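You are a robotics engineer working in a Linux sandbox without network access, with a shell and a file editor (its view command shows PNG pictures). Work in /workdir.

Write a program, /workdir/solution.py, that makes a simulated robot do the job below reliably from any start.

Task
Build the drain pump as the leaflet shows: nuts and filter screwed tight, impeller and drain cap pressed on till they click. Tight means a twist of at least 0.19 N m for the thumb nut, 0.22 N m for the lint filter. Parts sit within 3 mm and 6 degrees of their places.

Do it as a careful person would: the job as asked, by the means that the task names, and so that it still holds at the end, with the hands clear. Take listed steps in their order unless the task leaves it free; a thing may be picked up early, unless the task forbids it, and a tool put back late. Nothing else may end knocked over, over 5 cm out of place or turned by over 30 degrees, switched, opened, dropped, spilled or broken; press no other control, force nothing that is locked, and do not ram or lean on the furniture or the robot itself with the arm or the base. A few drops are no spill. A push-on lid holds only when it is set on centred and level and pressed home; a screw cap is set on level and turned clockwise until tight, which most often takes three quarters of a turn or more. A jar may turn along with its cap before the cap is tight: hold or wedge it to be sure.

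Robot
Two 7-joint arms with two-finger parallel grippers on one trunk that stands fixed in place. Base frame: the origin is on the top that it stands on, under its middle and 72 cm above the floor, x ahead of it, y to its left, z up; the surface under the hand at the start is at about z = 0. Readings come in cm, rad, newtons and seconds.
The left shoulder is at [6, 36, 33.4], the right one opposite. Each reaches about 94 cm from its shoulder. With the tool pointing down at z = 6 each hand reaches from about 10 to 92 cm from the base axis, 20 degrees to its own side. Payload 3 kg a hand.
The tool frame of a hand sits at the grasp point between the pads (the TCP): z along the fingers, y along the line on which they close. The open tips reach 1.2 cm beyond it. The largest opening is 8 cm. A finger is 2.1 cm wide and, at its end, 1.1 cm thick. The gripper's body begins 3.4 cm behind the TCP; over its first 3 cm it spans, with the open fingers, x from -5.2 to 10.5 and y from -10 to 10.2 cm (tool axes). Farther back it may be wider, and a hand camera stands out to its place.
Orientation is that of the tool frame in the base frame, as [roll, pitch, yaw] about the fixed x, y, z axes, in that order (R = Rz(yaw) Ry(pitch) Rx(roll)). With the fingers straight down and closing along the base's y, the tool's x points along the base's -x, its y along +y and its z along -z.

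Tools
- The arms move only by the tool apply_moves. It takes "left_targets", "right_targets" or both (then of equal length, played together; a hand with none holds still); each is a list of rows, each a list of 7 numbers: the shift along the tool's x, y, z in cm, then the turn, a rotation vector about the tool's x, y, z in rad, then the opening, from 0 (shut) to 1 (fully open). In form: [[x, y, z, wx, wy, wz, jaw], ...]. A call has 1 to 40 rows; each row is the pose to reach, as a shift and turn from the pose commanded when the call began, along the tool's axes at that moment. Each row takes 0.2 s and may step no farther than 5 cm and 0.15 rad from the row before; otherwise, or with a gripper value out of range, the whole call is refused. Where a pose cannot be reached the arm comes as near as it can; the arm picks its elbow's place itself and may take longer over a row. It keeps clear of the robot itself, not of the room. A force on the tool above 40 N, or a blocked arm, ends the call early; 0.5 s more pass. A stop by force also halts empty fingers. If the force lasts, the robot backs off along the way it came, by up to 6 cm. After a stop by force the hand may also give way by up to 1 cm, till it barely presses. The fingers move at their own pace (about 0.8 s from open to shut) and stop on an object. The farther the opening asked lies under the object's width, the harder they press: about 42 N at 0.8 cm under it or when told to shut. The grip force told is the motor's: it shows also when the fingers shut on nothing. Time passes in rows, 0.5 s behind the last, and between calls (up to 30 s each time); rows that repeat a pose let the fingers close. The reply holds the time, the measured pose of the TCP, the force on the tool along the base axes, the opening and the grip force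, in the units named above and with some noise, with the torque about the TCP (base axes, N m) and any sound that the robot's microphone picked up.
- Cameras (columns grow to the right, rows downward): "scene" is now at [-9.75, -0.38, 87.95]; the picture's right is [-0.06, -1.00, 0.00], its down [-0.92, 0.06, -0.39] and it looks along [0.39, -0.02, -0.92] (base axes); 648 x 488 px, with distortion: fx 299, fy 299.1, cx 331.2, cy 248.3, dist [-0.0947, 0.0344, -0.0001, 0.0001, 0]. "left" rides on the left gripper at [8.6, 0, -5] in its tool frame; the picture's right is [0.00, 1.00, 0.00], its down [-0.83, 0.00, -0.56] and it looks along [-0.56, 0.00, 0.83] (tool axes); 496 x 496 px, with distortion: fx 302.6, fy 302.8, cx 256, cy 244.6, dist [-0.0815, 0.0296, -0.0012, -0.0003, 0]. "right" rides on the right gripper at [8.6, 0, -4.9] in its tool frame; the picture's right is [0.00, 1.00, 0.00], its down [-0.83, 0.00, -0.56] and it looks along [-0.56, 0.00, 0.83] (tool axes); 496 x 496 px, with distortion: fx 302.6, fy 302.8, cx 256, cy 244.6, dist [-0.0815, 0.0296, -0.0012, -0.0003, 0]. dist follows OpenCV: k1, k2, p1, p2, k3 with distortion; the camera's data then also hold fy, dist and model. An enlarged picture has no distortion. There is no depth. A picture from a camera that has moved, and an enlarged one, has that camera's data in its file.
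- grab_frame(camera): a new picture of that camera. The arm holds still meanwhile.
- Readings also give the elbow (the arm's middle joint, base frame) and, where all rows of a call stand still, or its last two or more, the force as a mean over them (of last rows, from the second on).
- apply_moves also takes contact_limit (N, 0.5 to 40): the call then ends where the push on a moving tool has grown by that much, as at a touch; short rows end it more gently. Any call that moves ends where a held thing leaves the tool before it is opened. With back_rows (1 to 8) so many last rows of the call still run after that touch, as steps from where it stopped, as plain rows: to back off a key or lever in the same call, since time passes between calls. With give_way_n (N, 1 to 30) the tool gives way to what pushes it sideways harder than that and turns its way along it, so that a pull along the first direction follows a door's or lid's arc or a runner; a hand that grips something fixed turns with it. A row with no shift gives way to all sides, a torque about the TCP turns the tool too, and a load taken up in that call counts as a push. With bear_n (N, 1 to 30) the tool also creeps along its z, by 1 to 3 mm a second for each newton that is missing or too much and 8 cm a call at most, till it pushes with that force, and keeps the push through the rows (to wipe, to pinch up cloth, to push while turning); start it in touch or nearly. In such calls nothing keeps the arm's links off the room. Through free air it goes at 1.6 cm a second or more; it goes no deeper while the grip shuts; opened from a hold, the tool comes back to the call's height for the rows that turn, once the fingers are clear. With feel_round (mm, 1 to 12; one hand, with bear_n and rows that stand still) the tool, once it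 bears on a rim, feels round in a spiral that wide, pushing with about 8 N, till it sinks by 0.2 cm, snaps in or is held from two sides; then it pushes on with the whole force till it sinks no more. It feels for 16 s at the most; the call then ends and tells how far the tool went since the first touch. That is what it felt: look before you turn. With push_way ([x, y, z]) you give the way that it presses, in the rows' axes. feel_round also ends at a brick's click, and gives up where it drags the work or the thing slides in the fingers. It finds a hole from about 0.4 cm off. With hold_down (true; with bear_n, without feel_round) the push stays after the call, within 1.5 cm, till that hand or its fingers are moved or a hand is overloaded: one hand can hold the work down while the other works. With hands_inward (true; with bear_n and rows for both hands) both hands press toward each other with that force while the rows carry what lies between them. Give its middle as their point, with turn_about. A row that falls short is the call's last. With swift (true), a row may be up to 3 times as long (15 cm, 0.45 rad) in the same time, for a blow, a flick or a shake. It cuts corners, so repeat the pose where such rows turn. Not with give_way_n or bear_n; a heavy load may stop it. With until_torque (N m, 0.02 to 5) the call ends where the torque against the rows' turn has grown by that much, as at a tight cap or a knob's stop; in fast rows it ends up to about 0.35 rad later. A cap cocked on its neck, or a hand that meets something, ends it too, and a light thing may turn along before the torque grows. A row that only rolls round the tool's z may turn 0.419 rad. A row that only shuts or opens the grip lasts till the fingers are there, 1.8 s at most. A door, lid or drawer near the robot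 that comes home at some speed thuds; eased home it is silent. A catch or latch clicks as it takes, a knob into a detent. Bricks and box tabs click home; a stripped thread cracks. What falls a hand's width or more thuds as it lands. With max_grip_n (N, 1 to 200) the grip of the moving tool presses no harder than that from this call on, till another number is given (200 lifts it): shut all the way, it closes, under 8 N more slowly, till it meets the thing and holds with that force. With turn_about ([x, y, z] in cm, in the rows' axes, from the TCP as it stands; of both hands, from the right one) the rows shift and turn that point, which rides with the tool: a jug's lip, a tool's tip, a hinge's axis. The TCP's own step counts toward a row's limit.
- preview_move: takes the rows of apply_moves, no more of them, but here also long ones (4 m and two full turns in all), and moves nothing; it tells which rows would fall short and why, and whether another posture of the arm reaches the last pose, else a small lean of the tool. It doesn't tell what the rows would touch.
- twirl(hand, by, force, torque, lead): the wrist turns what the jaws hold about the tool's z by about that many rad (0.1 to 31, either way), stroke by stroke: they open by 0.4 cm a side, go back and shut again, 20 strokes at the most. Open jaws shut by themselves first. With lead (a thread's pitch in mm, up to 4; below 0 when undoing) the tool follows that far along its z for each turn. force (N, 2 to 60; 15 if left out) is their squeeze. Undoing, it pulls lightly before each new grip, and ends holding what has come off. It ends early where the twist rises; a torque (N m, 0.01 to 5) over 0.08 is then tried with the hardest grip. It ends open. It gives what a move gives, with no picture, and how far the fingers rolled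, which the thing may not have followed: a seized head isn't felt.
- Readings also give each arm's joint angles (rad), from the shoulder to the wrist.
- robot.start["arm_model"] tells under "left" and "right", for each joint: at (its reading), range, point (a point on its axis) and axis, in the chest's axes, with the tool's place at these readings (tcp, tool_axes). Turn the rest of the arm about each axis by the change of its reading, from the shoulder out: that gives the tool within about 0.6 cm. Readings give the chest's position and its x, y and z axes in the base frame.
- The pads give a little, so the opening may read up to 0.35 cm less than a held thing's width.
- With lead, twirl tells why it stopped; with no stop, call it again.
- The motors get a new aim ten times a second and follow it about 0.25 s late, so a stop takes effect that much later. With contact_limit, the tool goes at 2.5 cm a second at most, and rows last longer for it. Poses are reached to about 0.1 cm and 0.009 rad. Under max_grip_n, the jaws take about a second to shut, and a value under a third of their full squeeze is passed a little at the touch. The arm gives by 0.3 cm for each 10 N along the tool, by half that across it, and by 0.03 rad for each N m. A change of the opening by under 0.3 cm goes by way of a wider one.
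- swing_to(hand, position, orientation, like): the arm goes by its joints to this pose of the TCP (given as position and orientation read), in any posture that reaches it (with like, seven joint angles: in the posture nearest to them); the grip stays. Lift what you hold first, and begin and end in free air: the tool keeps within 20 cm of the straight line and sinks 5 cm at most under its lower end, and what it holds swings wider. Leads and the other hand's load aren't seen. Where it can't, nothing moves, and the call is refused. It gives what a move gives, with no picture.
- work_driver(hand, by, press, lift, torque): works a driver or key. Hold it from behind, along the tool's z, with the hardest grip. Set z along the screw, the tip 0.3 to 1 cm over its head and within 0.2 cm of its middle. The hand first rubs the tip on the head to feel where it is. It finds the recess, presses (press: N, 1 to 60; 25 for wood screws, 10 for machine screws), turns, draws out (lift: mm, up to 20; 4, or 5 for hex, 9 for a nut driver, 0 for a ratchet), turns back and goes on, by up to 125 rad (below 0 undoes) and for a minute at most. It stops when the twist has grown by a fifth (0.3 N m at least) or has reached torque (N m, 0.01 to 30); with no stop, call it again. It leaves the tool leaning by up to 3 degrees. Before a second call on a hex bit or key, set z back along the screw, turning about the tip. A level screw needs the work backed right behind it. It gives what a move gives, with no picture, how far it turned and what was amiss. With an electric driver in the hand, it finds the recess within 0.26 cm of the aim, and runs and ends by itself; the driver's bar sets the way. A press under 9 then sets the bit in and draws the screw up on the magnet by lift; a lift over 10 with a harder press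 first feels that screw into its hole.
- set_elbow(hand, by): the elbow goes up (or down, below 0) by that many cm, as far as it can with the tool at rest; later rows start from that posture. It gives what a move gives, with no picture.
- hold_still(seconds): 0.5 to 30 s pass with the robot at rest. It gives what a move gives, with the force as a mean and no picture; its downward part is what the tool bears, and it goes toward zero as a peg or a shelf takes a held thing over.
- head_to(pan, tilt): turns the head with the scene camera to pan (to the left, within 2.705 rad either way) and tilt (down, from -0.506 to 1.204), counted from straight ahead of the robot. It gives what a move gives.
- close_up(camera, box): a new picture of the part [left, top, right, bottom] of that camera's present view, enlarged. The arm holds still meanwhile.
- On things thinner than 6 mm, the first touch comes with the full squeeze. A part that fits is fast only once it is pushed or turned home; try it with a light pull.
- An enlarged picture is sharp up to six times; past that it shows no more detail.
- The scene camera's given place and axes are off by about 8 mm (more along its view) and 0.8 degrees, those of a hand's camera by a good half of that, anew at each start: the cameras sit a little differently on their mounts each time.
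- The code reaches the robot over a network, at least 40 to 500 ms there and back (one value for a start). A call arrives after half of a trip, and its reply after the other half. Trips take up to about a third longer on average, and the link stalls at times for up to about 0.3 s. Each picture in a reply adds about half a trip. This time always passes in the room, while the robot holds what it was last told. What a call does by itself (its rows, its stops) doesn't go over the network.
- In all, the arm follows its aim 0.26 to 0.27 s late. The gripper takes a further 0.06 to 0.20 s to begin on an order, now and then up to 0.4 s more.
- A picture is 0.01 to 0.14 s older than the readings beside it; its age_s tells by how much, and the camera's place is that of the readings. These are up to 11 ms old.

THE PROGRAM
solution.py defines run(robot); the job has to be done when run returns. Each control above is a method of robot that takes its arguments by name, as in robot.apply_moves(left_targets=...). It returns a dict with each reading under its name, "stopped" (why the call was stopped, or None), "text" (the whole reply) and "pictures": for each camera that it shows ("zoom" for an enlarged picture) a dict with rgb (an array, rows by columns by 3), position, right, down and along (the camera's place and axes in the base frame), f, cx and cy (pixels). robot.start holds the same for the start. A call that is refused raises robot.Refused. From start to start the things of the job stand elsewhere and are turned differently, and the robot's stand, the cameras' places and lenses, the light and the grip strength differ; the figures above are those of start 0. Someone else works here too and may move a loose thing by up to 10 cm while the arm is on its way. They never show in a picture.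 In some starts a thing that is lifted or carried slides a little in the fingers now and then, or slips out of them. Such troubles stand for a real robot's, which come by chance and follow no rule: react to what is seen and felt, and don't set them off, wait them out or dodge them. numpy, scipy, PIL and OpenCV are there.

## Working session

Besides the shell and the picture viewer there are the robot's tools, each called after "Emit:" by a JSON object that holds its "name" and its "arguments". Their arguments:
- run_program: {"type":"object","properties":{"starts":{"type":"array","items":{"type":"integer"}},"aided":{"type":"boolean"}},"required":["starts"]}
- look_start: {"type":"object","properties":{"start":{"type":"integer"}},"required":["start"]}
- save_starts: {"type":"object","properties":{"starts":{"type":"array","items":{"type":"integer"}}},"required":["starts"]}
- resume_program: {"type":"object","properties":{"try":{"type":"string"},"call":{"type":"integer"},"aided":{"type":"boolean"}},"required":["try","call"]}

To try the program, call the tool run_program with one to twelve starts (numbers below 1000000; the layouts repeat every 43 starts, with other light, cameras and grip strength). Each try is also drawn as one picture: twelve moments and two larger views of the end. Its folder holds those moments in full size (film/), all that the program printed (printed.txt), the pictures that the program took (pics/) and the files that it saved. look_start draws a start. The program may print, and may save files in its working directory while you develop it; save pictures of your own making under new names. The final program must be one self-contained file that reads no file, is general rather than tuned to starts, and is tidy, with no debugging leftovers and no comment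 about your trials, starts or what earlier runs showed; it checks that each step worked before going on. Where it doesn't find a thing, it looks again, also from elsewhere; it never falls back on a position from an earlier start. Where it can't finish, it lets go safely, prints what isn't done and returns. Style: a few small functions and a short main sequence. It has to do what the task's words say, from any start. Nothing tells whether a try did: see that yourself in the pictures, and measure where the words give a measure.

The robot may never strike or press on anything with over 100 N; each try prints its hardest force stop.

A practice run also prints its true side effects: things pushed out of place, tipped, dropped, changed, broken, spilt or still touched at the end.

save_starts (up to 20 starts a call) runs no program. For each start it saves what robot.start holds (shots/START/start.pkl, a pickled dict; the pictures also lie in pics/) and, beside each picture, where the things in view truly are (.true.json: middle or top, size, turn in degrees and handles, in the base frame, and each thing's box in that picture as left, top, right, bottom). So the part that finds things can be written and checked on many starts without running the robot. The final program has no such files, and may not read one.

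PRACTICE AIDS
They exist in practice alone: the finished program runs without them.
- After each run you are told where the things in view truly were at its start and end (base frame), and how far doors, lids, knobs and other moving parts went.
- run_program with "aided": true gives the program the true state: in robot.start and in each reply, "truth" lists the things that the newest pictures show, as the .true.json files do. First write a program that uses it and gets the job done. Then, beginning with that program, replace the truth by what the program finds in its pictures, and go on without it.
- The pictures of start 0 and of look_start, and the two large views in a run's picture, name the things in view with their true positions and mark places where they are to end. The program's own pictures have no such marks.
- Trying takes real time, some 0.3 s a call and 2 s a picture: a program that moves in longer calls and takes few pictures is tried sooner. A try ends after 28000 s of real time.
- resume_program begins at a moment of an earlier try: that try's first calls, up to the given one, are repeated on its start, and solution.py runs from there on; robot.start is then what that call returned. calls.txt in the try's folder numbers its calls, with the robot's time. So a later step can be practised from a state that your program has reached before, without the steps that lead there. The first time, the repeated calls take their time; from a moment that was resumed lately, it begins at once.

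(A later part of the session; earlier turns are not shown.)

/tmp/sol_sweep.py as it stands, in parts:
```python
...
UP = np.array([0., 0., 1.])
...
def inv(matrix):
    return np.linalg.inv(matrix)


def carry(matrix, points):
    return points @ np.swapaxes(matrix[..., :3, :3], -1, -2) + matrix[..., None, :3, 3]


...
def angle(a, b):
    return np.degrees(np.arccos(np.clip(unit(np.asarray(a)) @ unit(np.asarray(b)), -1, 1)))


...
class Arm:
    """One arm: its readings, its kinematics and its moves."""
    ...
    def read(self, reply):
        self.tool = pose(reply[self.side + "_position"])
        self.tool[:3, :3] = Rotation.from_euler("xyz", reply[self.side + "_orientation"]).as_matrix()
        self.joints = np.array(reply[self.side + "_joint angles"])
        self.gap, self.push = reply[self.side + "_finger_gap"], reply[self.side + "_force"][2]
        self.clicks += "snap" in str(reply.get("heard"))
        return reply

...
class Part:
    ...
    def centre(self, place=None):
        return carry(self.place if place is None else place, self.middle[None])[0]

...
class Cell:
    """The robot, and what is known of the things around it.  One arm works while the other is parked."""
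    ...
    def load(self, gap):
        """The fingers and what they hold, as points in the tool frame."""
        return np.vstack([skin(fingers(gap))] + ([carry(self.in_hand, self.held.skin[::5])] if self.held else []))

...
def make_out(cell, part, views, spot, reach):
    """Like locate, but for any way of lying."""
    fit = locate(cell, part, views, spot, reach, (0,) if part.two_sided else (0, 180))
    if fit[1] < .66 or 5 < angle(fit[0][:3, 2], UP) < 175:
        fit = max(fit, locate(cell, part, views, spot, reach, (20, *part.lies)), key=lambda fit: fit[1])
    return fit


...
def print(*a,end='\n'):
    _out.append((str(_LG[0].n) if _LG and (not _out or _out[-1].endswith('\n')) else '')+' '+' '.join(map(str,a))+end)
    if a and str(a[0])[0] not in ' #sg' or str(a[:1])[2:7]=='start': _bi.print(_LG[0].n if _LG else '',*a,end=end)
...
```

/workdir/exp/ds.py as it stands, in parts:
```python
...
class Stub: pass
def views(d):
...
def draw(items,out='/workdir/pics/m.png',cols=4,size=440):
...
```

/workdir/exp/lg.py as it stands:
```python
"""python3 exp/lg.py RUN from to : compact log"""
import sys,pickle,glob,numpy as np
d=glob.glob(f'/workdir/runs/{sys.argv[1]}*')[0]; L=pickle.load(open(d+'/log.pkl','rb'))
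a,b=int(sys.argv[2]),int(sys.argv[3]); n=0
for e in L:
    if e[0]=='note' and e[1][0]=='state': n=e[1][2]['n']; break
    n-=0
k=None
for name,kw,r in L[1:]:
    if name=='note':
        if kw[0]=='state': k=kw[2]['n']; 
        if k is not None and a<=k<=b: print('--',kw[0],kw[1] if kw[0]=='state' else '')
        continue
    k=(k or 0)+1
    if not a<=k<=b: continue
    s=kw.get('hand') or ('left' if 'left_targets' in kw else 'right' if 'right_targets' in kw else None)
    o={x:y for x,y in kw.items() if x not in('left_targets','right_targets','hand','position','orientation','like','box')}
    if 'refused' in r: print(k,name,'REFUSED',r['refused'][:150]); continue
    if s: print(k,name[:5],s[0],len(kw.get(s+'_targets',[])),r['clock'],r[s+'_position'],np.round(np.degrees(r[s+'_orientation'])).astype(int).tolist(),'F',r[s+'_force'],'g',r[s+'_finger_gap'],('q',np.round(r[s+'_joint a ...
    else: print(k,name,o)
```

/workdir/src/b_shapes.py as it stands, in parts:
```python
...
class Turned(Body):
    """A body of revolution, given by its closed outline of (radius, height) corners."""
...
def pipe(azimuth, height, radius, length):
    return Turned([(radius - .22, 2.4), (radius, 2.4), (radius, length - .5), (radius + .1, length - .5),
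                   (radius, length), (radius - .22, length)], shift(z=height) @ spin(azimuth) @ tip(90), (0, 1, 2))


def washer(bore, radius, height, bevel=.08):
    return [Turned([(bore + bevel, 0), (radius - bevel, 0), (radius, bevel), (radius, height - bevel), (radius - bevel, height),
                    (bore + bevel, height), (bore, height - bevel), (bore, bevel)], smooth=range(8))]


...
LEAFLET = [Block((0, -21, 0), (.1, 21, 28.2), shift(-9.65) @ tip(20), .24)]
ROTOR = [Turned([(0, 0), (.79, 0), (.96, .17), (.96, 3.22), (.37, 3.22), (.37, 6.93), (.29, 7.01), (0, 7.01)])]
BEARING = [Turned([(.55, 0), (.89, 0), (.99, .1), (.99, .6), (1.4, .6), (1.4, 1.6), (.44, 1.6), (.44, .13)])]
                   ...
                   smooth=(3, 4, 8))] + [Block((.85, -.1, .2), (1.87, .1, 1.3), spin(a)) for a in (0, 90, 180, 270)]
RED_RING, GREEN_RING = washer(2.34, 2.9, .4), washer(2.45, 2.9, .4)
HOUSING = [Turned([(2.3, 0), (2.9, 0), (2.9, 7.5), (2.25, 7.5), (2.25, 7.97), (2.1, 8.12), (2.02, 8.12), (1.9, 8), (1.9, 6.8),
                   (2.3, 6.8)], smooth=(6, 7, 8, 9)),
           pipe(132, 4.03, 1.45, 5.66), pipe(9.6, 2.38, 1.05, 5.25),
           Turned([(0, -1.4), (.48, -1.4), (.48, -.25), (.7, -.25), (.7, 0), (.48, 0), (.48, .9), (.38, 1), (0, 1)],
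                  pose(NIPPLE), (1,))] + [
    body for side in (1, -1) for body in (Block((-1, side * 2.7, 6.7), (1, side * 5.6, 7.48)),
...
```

View /workdir/pics/m.png

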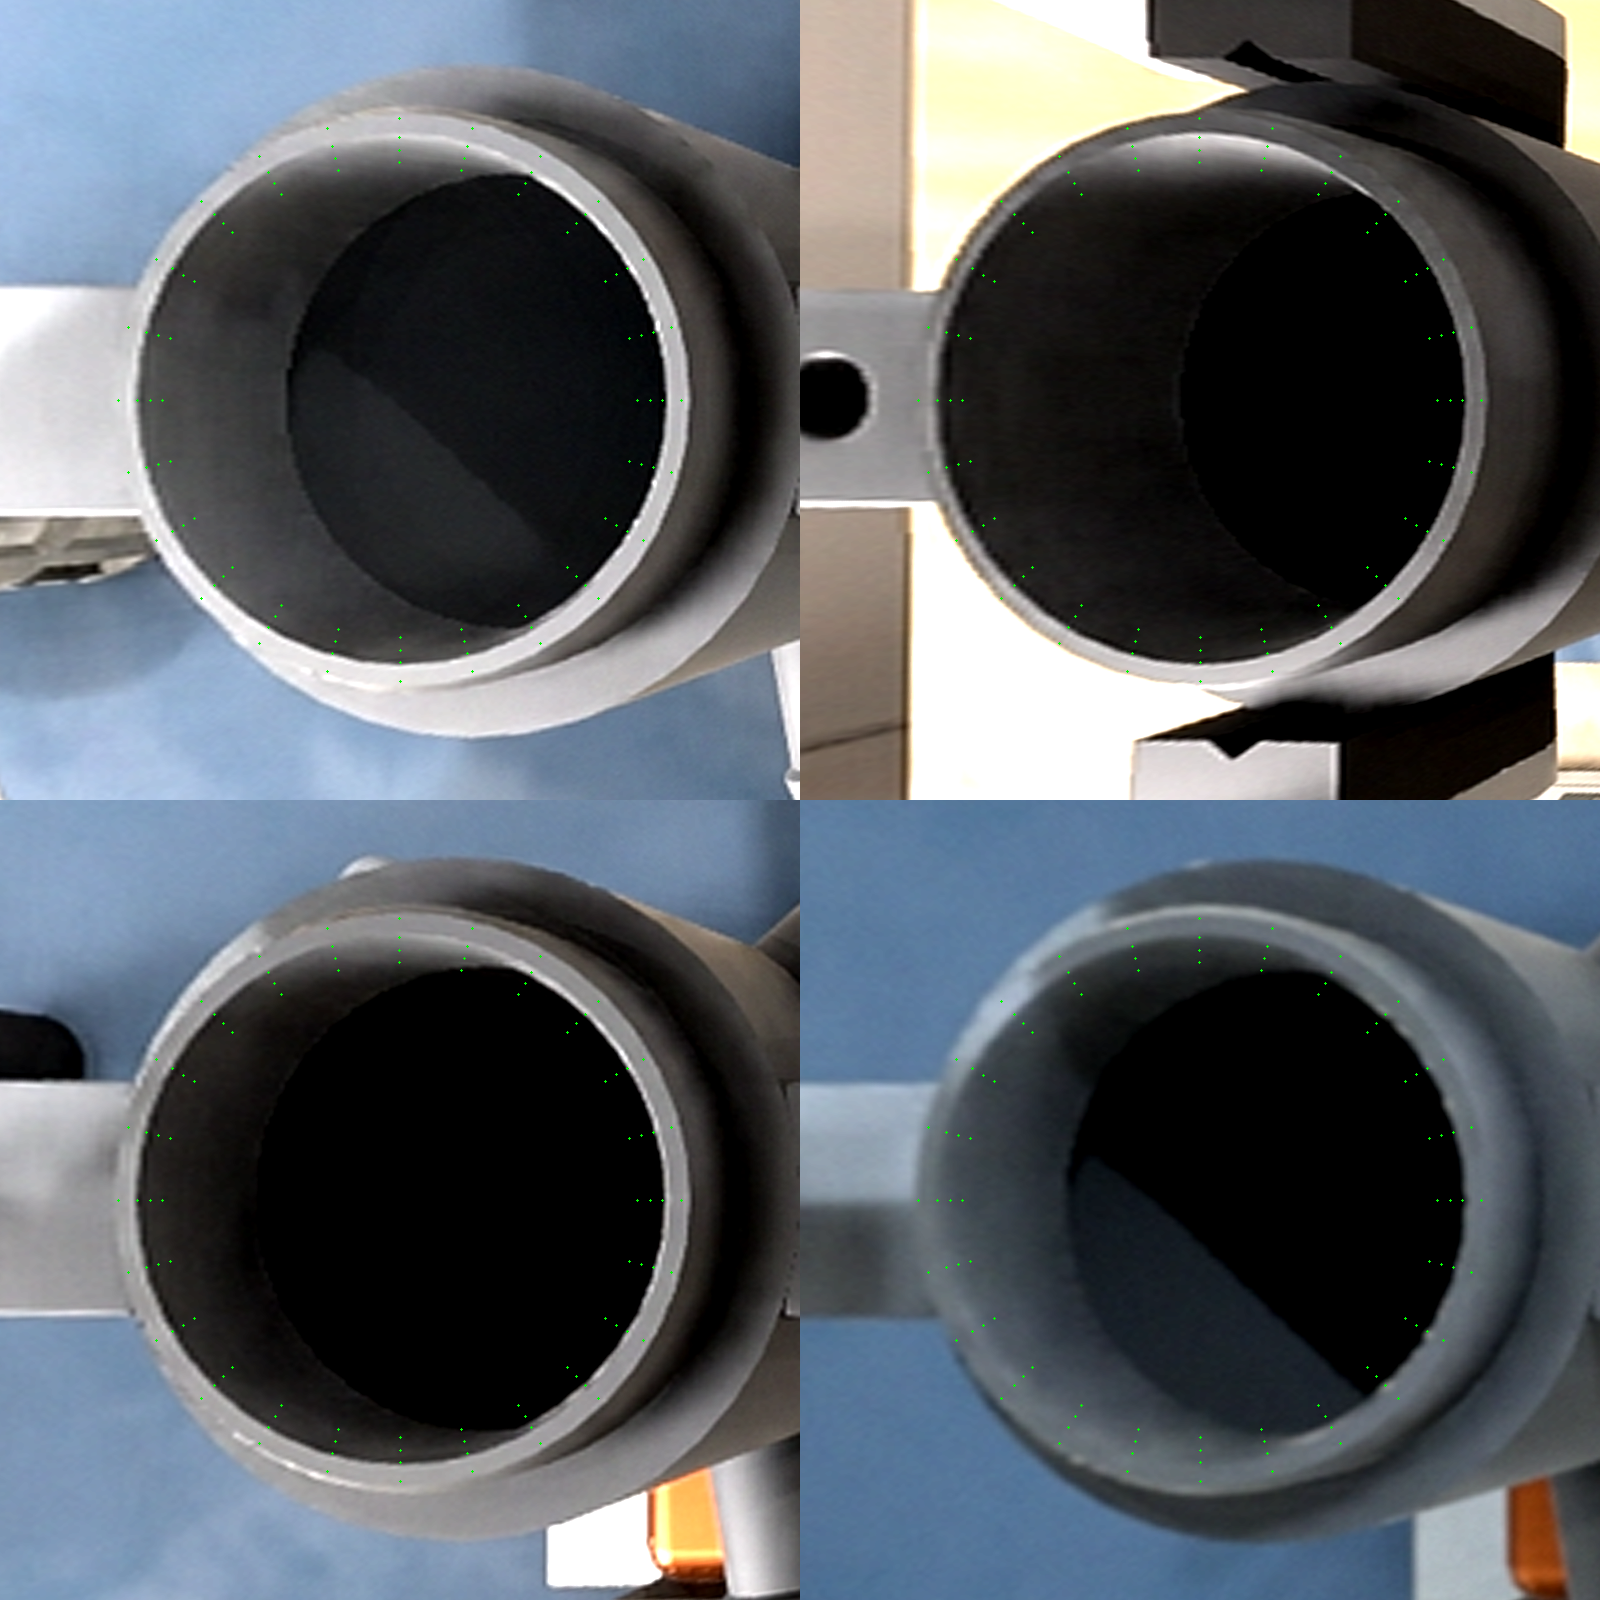

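```bash
cd /workdir && python3 - <<'E'
s=open('src/b_shapes.py').read()
old=s[s.index("HOUSING = [Turned("):s.index("           pipe(132")]
s=s.replace(old,'''HOUSING = [Turned([(2.3, 0), (2.9, 0), (2.9, 7.5), (2.25, 7.5), (2.25, 7.97), (2.1, 8.12), (2.1, 7.1), (2.3, 7.1)], smooth=(4, 7)),
''')
s=s.replace("ROTOR = [Turned([(0, 0), (.79, 0), (.96, .17), (.96, 3.22), (.37, 3.22), (.37, 6.93), (.29, 7.01), (0, 7.01)])]","ROTOR = [Turned([(0, 0), (.81, 0), (.96, .15), (.96, 3.2), (.4, 3.2), (.4, 6.88), (.3, 6.98), (0, 6.98)])]")
s=s.replace("washer(2.34,","washer(2.33,")
open('src/b_shapes.py','w').write(s)
E
cat exp/depth.py | head -30; cat > exp/t11.py <<'E'
exec(open('/workdir/exp/ds.py').read())
for run in(1,2,6,7,11):
    L=pickle.load(open(f'/workdir/runs/029_start{run}/log.pkl','rb')); rb=Stub(); rb.start=L[0][2]; arms={s:Arm(rb,s) for s in('left','right')}; name=None
    for n,a,r in L[1:]:
        if n=='note':
            if a[0]=='state': name=a[1]; S=a[2]
            continue
        if 'clock' in r: [x.read(r) for x in arms.values()]
        if name in('red seal held','bearing held','shaft seal held') and (a.get('contact_limit')==4 or 'feel_round' in a):
            s='left' if 'left_targets' in a else 'right'; T=arms[s].tool
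            rods=carry(inv(T)@S['motor'],np.array([[0,4.6,15.3],[0,-4.6,15.3]]))*[1,-arms[s].outward,1]
            print(run,name,s,'feel' if 'feel_round' in a else 'down',rods[np.argsort(rods[:,0])].ravel(),'F',r[s+'_force'],'M',r[s+'_moment'],(r['stopped'] or '')[:40],'pitch %.1f'%np.degrees(np.arcsin(T[2,0])),'roll %.1f'%np.degrees(np.arcsin(T[2,1])))
E
python3 exp/t11.py
```

```text
import numpy as np,sys; sys.path.insert(0,'exp')
from lib0 import *
def sbox(q,c,h):
    d=np.abs(q-c)-h; return np.linalg.norm(np.maximum(d,0),axis=-1)+np.minimum(d.max(-1),0)
def sdf(q):
    qc=(q-CP)@CT
    return np.min([np.linalg.norm(q-[0,5.45,-7.95],axis=-1)-5.65,np.linalg.norm(q-[0,-5.4,-8.25],axis=-1)-5.25,sbox(q,[0,0,-8],[3.15,10.2,4.6]),sbox(q,[-4.1,0,-6.5],[1.1,1.6,2]),sbox(qc,[0,0,-1.25],[1.15,1.15,1.2]),sbox(q,[5.5,0,-8.6],[3,.6,1.2])],0)
rods=np.array([[0,s*4.6,z] for s in(1,-1) for z in np.arange(7.2,16.31,.1)])
print(down(180,30)[:,0],'(pitch>0: camera ...)')
for pitch in range(-60,36,5):
    res=[]
    for yaw in range(90,271,2):
        R=down(yaw,pitch); z=14
        while z>7 and sdf((rods-[0,0,z-.1])@R).min()>.3+.2: z-=.1
        res.append((round(z,1),yaw))
    res.sort(); print(pitch,res[:6])
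1 red seal held left down [-5.26  1.02 -4.41  3.56 -0.87 -6.2 ] F [-0.5, -0.3, -0.6] M [-0.02, 0.04, 0.0]  pitch -11.2 roll -1.2
2 bearing held right down [-5.05  1.08 -4.12  3.78 -0.86 -5.82] F [-0.6, -0.2, -0.4] M [0.02, 0.03, -0.01]  pitch -11.0 roll 0.0
2 shaft seal held right down [-4.98 -1.06 -4.23  3.85  0.89 -5.88] F [-0.1, 0.7, 0.0] M [0.01, 0.0, 0.02]  pitch -10.7 roll -0.1
2 red seal held left down [-5.41 -1.   -3.29  3.31  0.91 -5.49] F [-1.2, -0.3, 1.3] M [0.03, -0.03, 0.06] stopped in row 4 (left hand): the force  pitch -14.1 roll -0.3
2 red seal held left feel [-5.13 -0.93 -4.43  3.78  0.37 -6.31] F [-1.0, -1.0, 0.8] M [0.03, -0.01, 0.0] stopped in row 3 (left hand): it sank an pitch -11.7 roll 0.1
6 red seal held right down [-5.08 -0.97 -4.31  3.79  0.96 -5.81] F [-0.3, -0.2, -0.9] M [-0.04, 0.05, -0.02]  pitch -9.8 roll 0.8
7 red seal held right down [-5.12 -1.05 -3.81  3.67  0.74 -5.85] F [0.5, 0.4, 0.4] M [0.01, -0.02, -0.01] stopped in row 6 (right hand): the force pitch -12.7 roll -1.8
7 red seal held right feel [-4.34 -1.57 -4.43  4.53 -0.27 -6.47] F [-2.4, -4.9, 6.9] M [0.46, -0.18, 0.03]  pitch -12.5 roll -3.1
11 red seal held left down [-5.11 -0.8  -4.22  3.76  1.18 -5.66] F [-0.3, 0.2, -0.2] M [0.04, -0.03, -0.02]  pitch -9.5 roll -1.6
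```

```bash
cd /workdir && python3 exp/lg.py 029_start7 58 66 | cut -c1-250; python3 exp/lg.py 029_start2 250 258 | cut -c1-250;  python3 - <<'E'
import pickle
for run,ks in((7,(63,64)),(2,(256,208))):
  L=pickle.load(open(f'/workdir/runs/029_start{run}/log.pkl','rb'))
  k=0
  for n,a,r in L[1:]:
    if n=='note': continue
    k+=1
    if k in ks: print(k,n,r['stopped'],r.get('heard'),[x for x in r['text'].split('\n') if not x.startswith(('left_','right_','chest','head','clock'))])
E
```

```text
58 close_up {'camera': 'right'}
59 close_up {'camera': 'right'}
60 apply r 2 110.5 [25.44, -2.87, 12.35] [-178, 13, -78] F [0.1, -0.2, 0.2] g 5.71  {'contact_limit': 8} 
61 apply r 2 111.5 [25.4, -2.78, 12.38] [-178, 12, -78] F [0.7, 0.7, -0.7] g 5.71   
62 apply r 2 112.5 [25.4, -2.81, 12.36] [-178, 13, -78] F [0.6, 0.1, 0.5] g 5.71   
63 apply r 7 114.2 [25.39, -2.69, 11.41] [-178, 13, -78] F [0.5, 0.4, 0.4] g 5.71  {'contact_limit': 4}  as was asked; the commanded pose now lies on the row's line, as far along as the tool got
64 apply r 3 126.8 [24.66, -1.87, 10.94] [-177, 12, -81] F [-2.4, -4.9, 6.9] g 5.71  {'bear_n': 5, 'push_way': [0.22018098021923355, 0.030812213310103614, 0.9749722783036605], 'feel_round': 3} 
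-- state red seal in
65 apply r 1 127.6 [24.64, -1.89, 10.97] [-177, 12, -81] F [-0.9, -1.8, 2.5] g 5.71   
66 apply r 1 129.1 [24.7, -1.8, 10.98] [-177, 12, -81] F [0.4, 0.1, 2.6] g 6.7   
250 apply l 2 384.4 [30.53, 6.95, 12.32] [-180, 14, 78] F [-0.7, -0.2, 0.1] g 5.6  {'contact_limit': 8} 
251 apply l 2 385.4 [30.44, 6.93, 12.41] [-179, 14, 77] F [-0.2, 0.7, 0.1] g 5.6   
252 apply l 2 386.4 [30.51, 6.88, 12.43] [-179, 14, 78] F [-0.1, 0.6, 0.8] g 5.6   
253 apply l 2 387.4 [30.51, 6.88, 12.31] [-180, 14, 78] F [0.1, 0.2, 0.2] g 5.6   
254 apply l 2 388.4 [30.41, 6.88, 12.38] [-180, 14, 77] F [-0.1, 0.0, -0.2] g 5.6   
255 apply l 2 389.4 [30.41, 6.88, 12.38] [-180, 14, 77] F [0.5, -0.1, 0.3] g 5.6   
256 apply l 7 390.8 [30.4, 6.9, 11.8] [-180, 14, 78] F [-1.2, -0.3, 1.3] g 5.6  {'contact_limit': 4}  as was asked; the commanded pose now lies on the row's line, as far along as the tool got
257 apply l 3 396.9 [30.14, 6.55, 10.92] [180, 12, 81] F [-1.0, -1.0, 0.8] g 5.6  {'bear_n': 5, 'push_way': [0.24352634067370282, 0.004454372804395312, 0.9698840549060465], 'feel_round': 3} ank and bears again, or is held from two sides; the commande
-- state red seal in
258 apply l 1 398.4 [30.14, 6.55, 10.92] [180, 12, 81] F [0.5, -0.5, 0.2] g 6.59   
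63 apply_moves stopped in row 6 (right hand): the force on the tool changed by as much as was asked; the commanded pose now lies on the row's line, as far along as the tool got None ["right joints allow a turn about the tool's z of: [3.316, -2.269]", "stopped in row 6 (right hand): the force on the tool changed by as much as was asked; the commanded pose now lies on the row's line, as far along as the tool got"]
64 apply_moves None None ["right joints allow a turn about the tool's z of: [3.316, -2.443]", 'the right tool went since the first touch: [-0.72, 0.86, -0.41]']
208 apply_moves None None ["left joints allow a turn about the tool's z of: [2.618, -2.967]", 'the left tool went since the first touch: [0.0, 0.2, -0.05]', 'hardest press of base, trunk or arm so far: 35 N']
256 apply_moves stopped in row 4 (left hand): the force on the tool changed by as much as was asked; the commanded pose now lies on the row's line, as far along as the tool got None ["left joints allow a turn about the tool's z of: [1.92, -3.665]", 'hardest press of base, trunk or arm so far: 35 N', "stopped in row 4 (left hand): the force on the tool changed by as much as was asked; the commanded pose now lies on the row's line, as far along as the tool got"]
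```

```bash
cd /workdir && python3 - <<'E'
import pickle,glob
for d in sorted(glob.glob('/workdir/runs/02[6-79]*')):
  L=pickle.load(open(d+'/log.pkl','rb'))
  k=0
  for n,a,r in L[1:]:
    if n=='note': continue
    k+=1
    h=[x for x in r.get('text','').split('\n') if 'heard' in x or 'sound' in x]
    if h: print(d[-10:],k,n,h,{x:y for x,y in a.items() if 'targets' not in x})
E
python3 exp/lg.py 029_start2 206 224 | cut -c1-200; cat runs/029_start2/printed.txt | tail -12 | cut -c1-1500
```

```text
026_start1 60 apply_moves ['heard: snap'] {'bear_n': 5, 'push_way': [0.001999998666666933, -0.0015926497311820565, 0.9999967317307427]}
027_start1 196 apply_moves ['heard: thud'] {}
029_start2 218 apply_moves ['heard: snap'] {'contact_limit': 4}
206 apply l 2 305.5 [30.4, 6.81, 12.44] [180, -1, 78] F [0.3, 0.7, -0.5] g 2.21   
207 apply l 4 306.9 [30.48, 6.81, 12.01] [180, 0, 77] F [-0.9, 0.8, 0.0] g 2.21  {'contact_limit': 4}  as was asked; the commanded pose now lies on the row's line, as far along as the tool got
208 apply l 3 324.3 [30.51, 6.97, 11.76] [179, 1, 76] F [0.8, -0.7, 3.8] g 2.21  {'bear_n': 5, 'push_way': [-0.0029999955000020264, -0.008592509185852158, 0.9999585835487843], 'feel_round': 3} 
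-- state impeller in
209 apply l 1 325.1 [30.41, 7.08, 11.76] [179, 1, 77] F [-0.6, 0.5, -0.2] g 2.21   
210 apply l 1 326.3 [30.4, 7.08, 11.76] [179, 1, 77] F [0.6, -0.3, 0.7] g 3.23   
211 apply l 3 327.4 [30.36, 7.04, 17.76] [179, 1, 77] F [0.7, 0.5, -0.2] g 3.23   
212 apply l 1 328.5 [30.36, 7.04, 17.75] [179, 1, 77] F [0.4, 0.5, -0.9] g 0.02   
213 apply l 2 329.5 [30.53, 7.06, 18.14] [180, 0, 78] F [0.1, -0.7, 0.4] g 0.02   
214 apply l 3 332.1 [30.45, 7.04, 13.73] [180, 0, 78] F [0.0, 0.5, -0.4] g 0.02  {'contact_limit': 8} 
215 apply l 2 333.1 [30.45, 7.04, 13.73] [-180, 0, 77] F [0.8, -0.1, -0.4] g 0.02   
216 apply l 2 334.0 [30.52, 7.0, 13.83] [180, 0, 78] F [-0.5, 0.2, -0.4] g 0.02   
217 apply l 2 335.2 [30.5, 7.04, 13.73] [180, 0, 78] F [-0.1, -0.1, 0.0] g 0.02   
218 apply l 8 337.4 [30.52, 7.1, 12.28] [-180, 0, 78] F [0.3, 0.2, 1.3] g 0.02  {'contact_limit': 4} 
219 apply l 5 338.9 [30.55, 7.07, 12.28] [-180, 0, 78] F [-0.1, 0.6, 5.1] g 0.02  {'bear_n': 6, 'push_way': [-0.001999998666666933, 0.004592628259472716, 0.9999874538067983]} 
220 apply l 5 340.5 [30.56, 7.05, 12.27] [-180, 0, 78] F [0.0, 0.0, 14.0] g 0.02  {'bear_n': 12, 'push_way': [2.168404344971009e-19, 0.003592645861305984, 0.9999935464270333]} 
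221 apply l 5 342.1 [30.61, 6.99, 12.27] [-180, 0, 78] F [-1.6, 1.8, 21.8] g 0.02  {'bear_n': 20, 'push_way': [-1.0842021724855044e-19, 0.0015926529164868282, 0.9999987317275395]} 
222 apply l 5 343.7 [30.64, 6.97, 12.26] [-180, 0, 78] F [-2.9, 4.1, 27.5] g 0.02  {'bear_n': 28, 'push_way': [-1.0842021724855044e-19, 0.0015926529164868282, 0.9999987317275395]} 
223 apply l 1 344.5 [30.49, 7.12, 12.27] [-180, 0, 78] F [-0.6, -0.3, 1.5] g 0.02   
224 apply l 3 345.7 [30.44, 7.08, 17.32] [-180, 0, 78] F [-0.5, 0.3, 0.3] g 4.01   
60 Trying again: the rotor slipped out of the fingers
271 Trying again: the red seal is not in its place
399 Not done: the red seal is nowhere to be seen
402 calls 402 clock 630.5 real 1010 cpu 75
```

```bash
cd /workdir && cat > exp/v6.py <<'E'
exec(open('/workdir/exp/ds.py').read())
cams,V=views('/workdir/runs/029_start6')
W=[v for v in V if v.name=='housing']
class R: start=pickle.load(open('shots/6/start.pkl','rb'))
cell=Cell(R); S=W[0].state; cell.motor,cell.board,cell.leaflet=S['motor'],S['board'],S['leaflet']
for p,(a,b,c) in zip(cell.parts,S['parts']): p.place,p.mounted,p.lost=a,b,c
part=cell.parts[5]; items=[]
for i,v in enumerate(W): print(i,v.file,v.camera.name,v.tool[:3,3])
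for i in (9,10,11,12):
    if i>=len(W): break
    v=W[i]; spot=np.array([35.87,-22.01,5.11]); t=time.time()
    pl,s=make_out(cell,part,[v],spot,3); print(i,s,part.centre(pl),angle(pl[:3,2],UP),time.time()-t)
    items.append((v,[(HOUSING,pl)],str(i)))
draw(items,cols=2,size=600)
E
OMP_NUM_THREADS=1 python3 exp/v6.py
```

```text
0 090_zoom.png right [ 37.98 -19.07  20.09]
1 094_zoom.png right [ 37.99 -19.1   12.18]
2 101_zoom.png right [30.54 -2.95 33.99]
3 114_zoom.png left [ 38.09 -19.03  20.06]
4 118_zoom.png left [ 38.03 -18.97  20.04]
5 132_zoom.png left [ 30.65 -17.34  19.91]
6 136_zoom.png left [ 30.61 -17.19  20.07]
7 141_zoom.png left [ 30.64 -16.9   12.22]
8 155_zoom.png left [ 35.88 -22.    20.05]
9 159_zoom.png left [ 35.9  -22.1   20.13]
10 175_zoom.png left [ 36.01 -22.19  20.17]
11 179_zoom.png left [ 35.91 -22.18  20.07]
12 182_zoom.png left [ 35.89 -21.97  12.11]
9 0.5671241562997319 [ 35.93 -21.92   5.05] 0.00011459347208369784 13.073360681533813
10 0.28414478936847104 [ 35.94 -21.93   5.05] 0.00011459665254114654 14.666679859161377
11 0.5625707826952906 [ 35.96 -21.94   5.05] 0.00011459665254114654 11.62776780128479
12 0.38846725737637483 [ 35.92 -21.91   5.07] 179.88575325816035 11.688875198364258
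```

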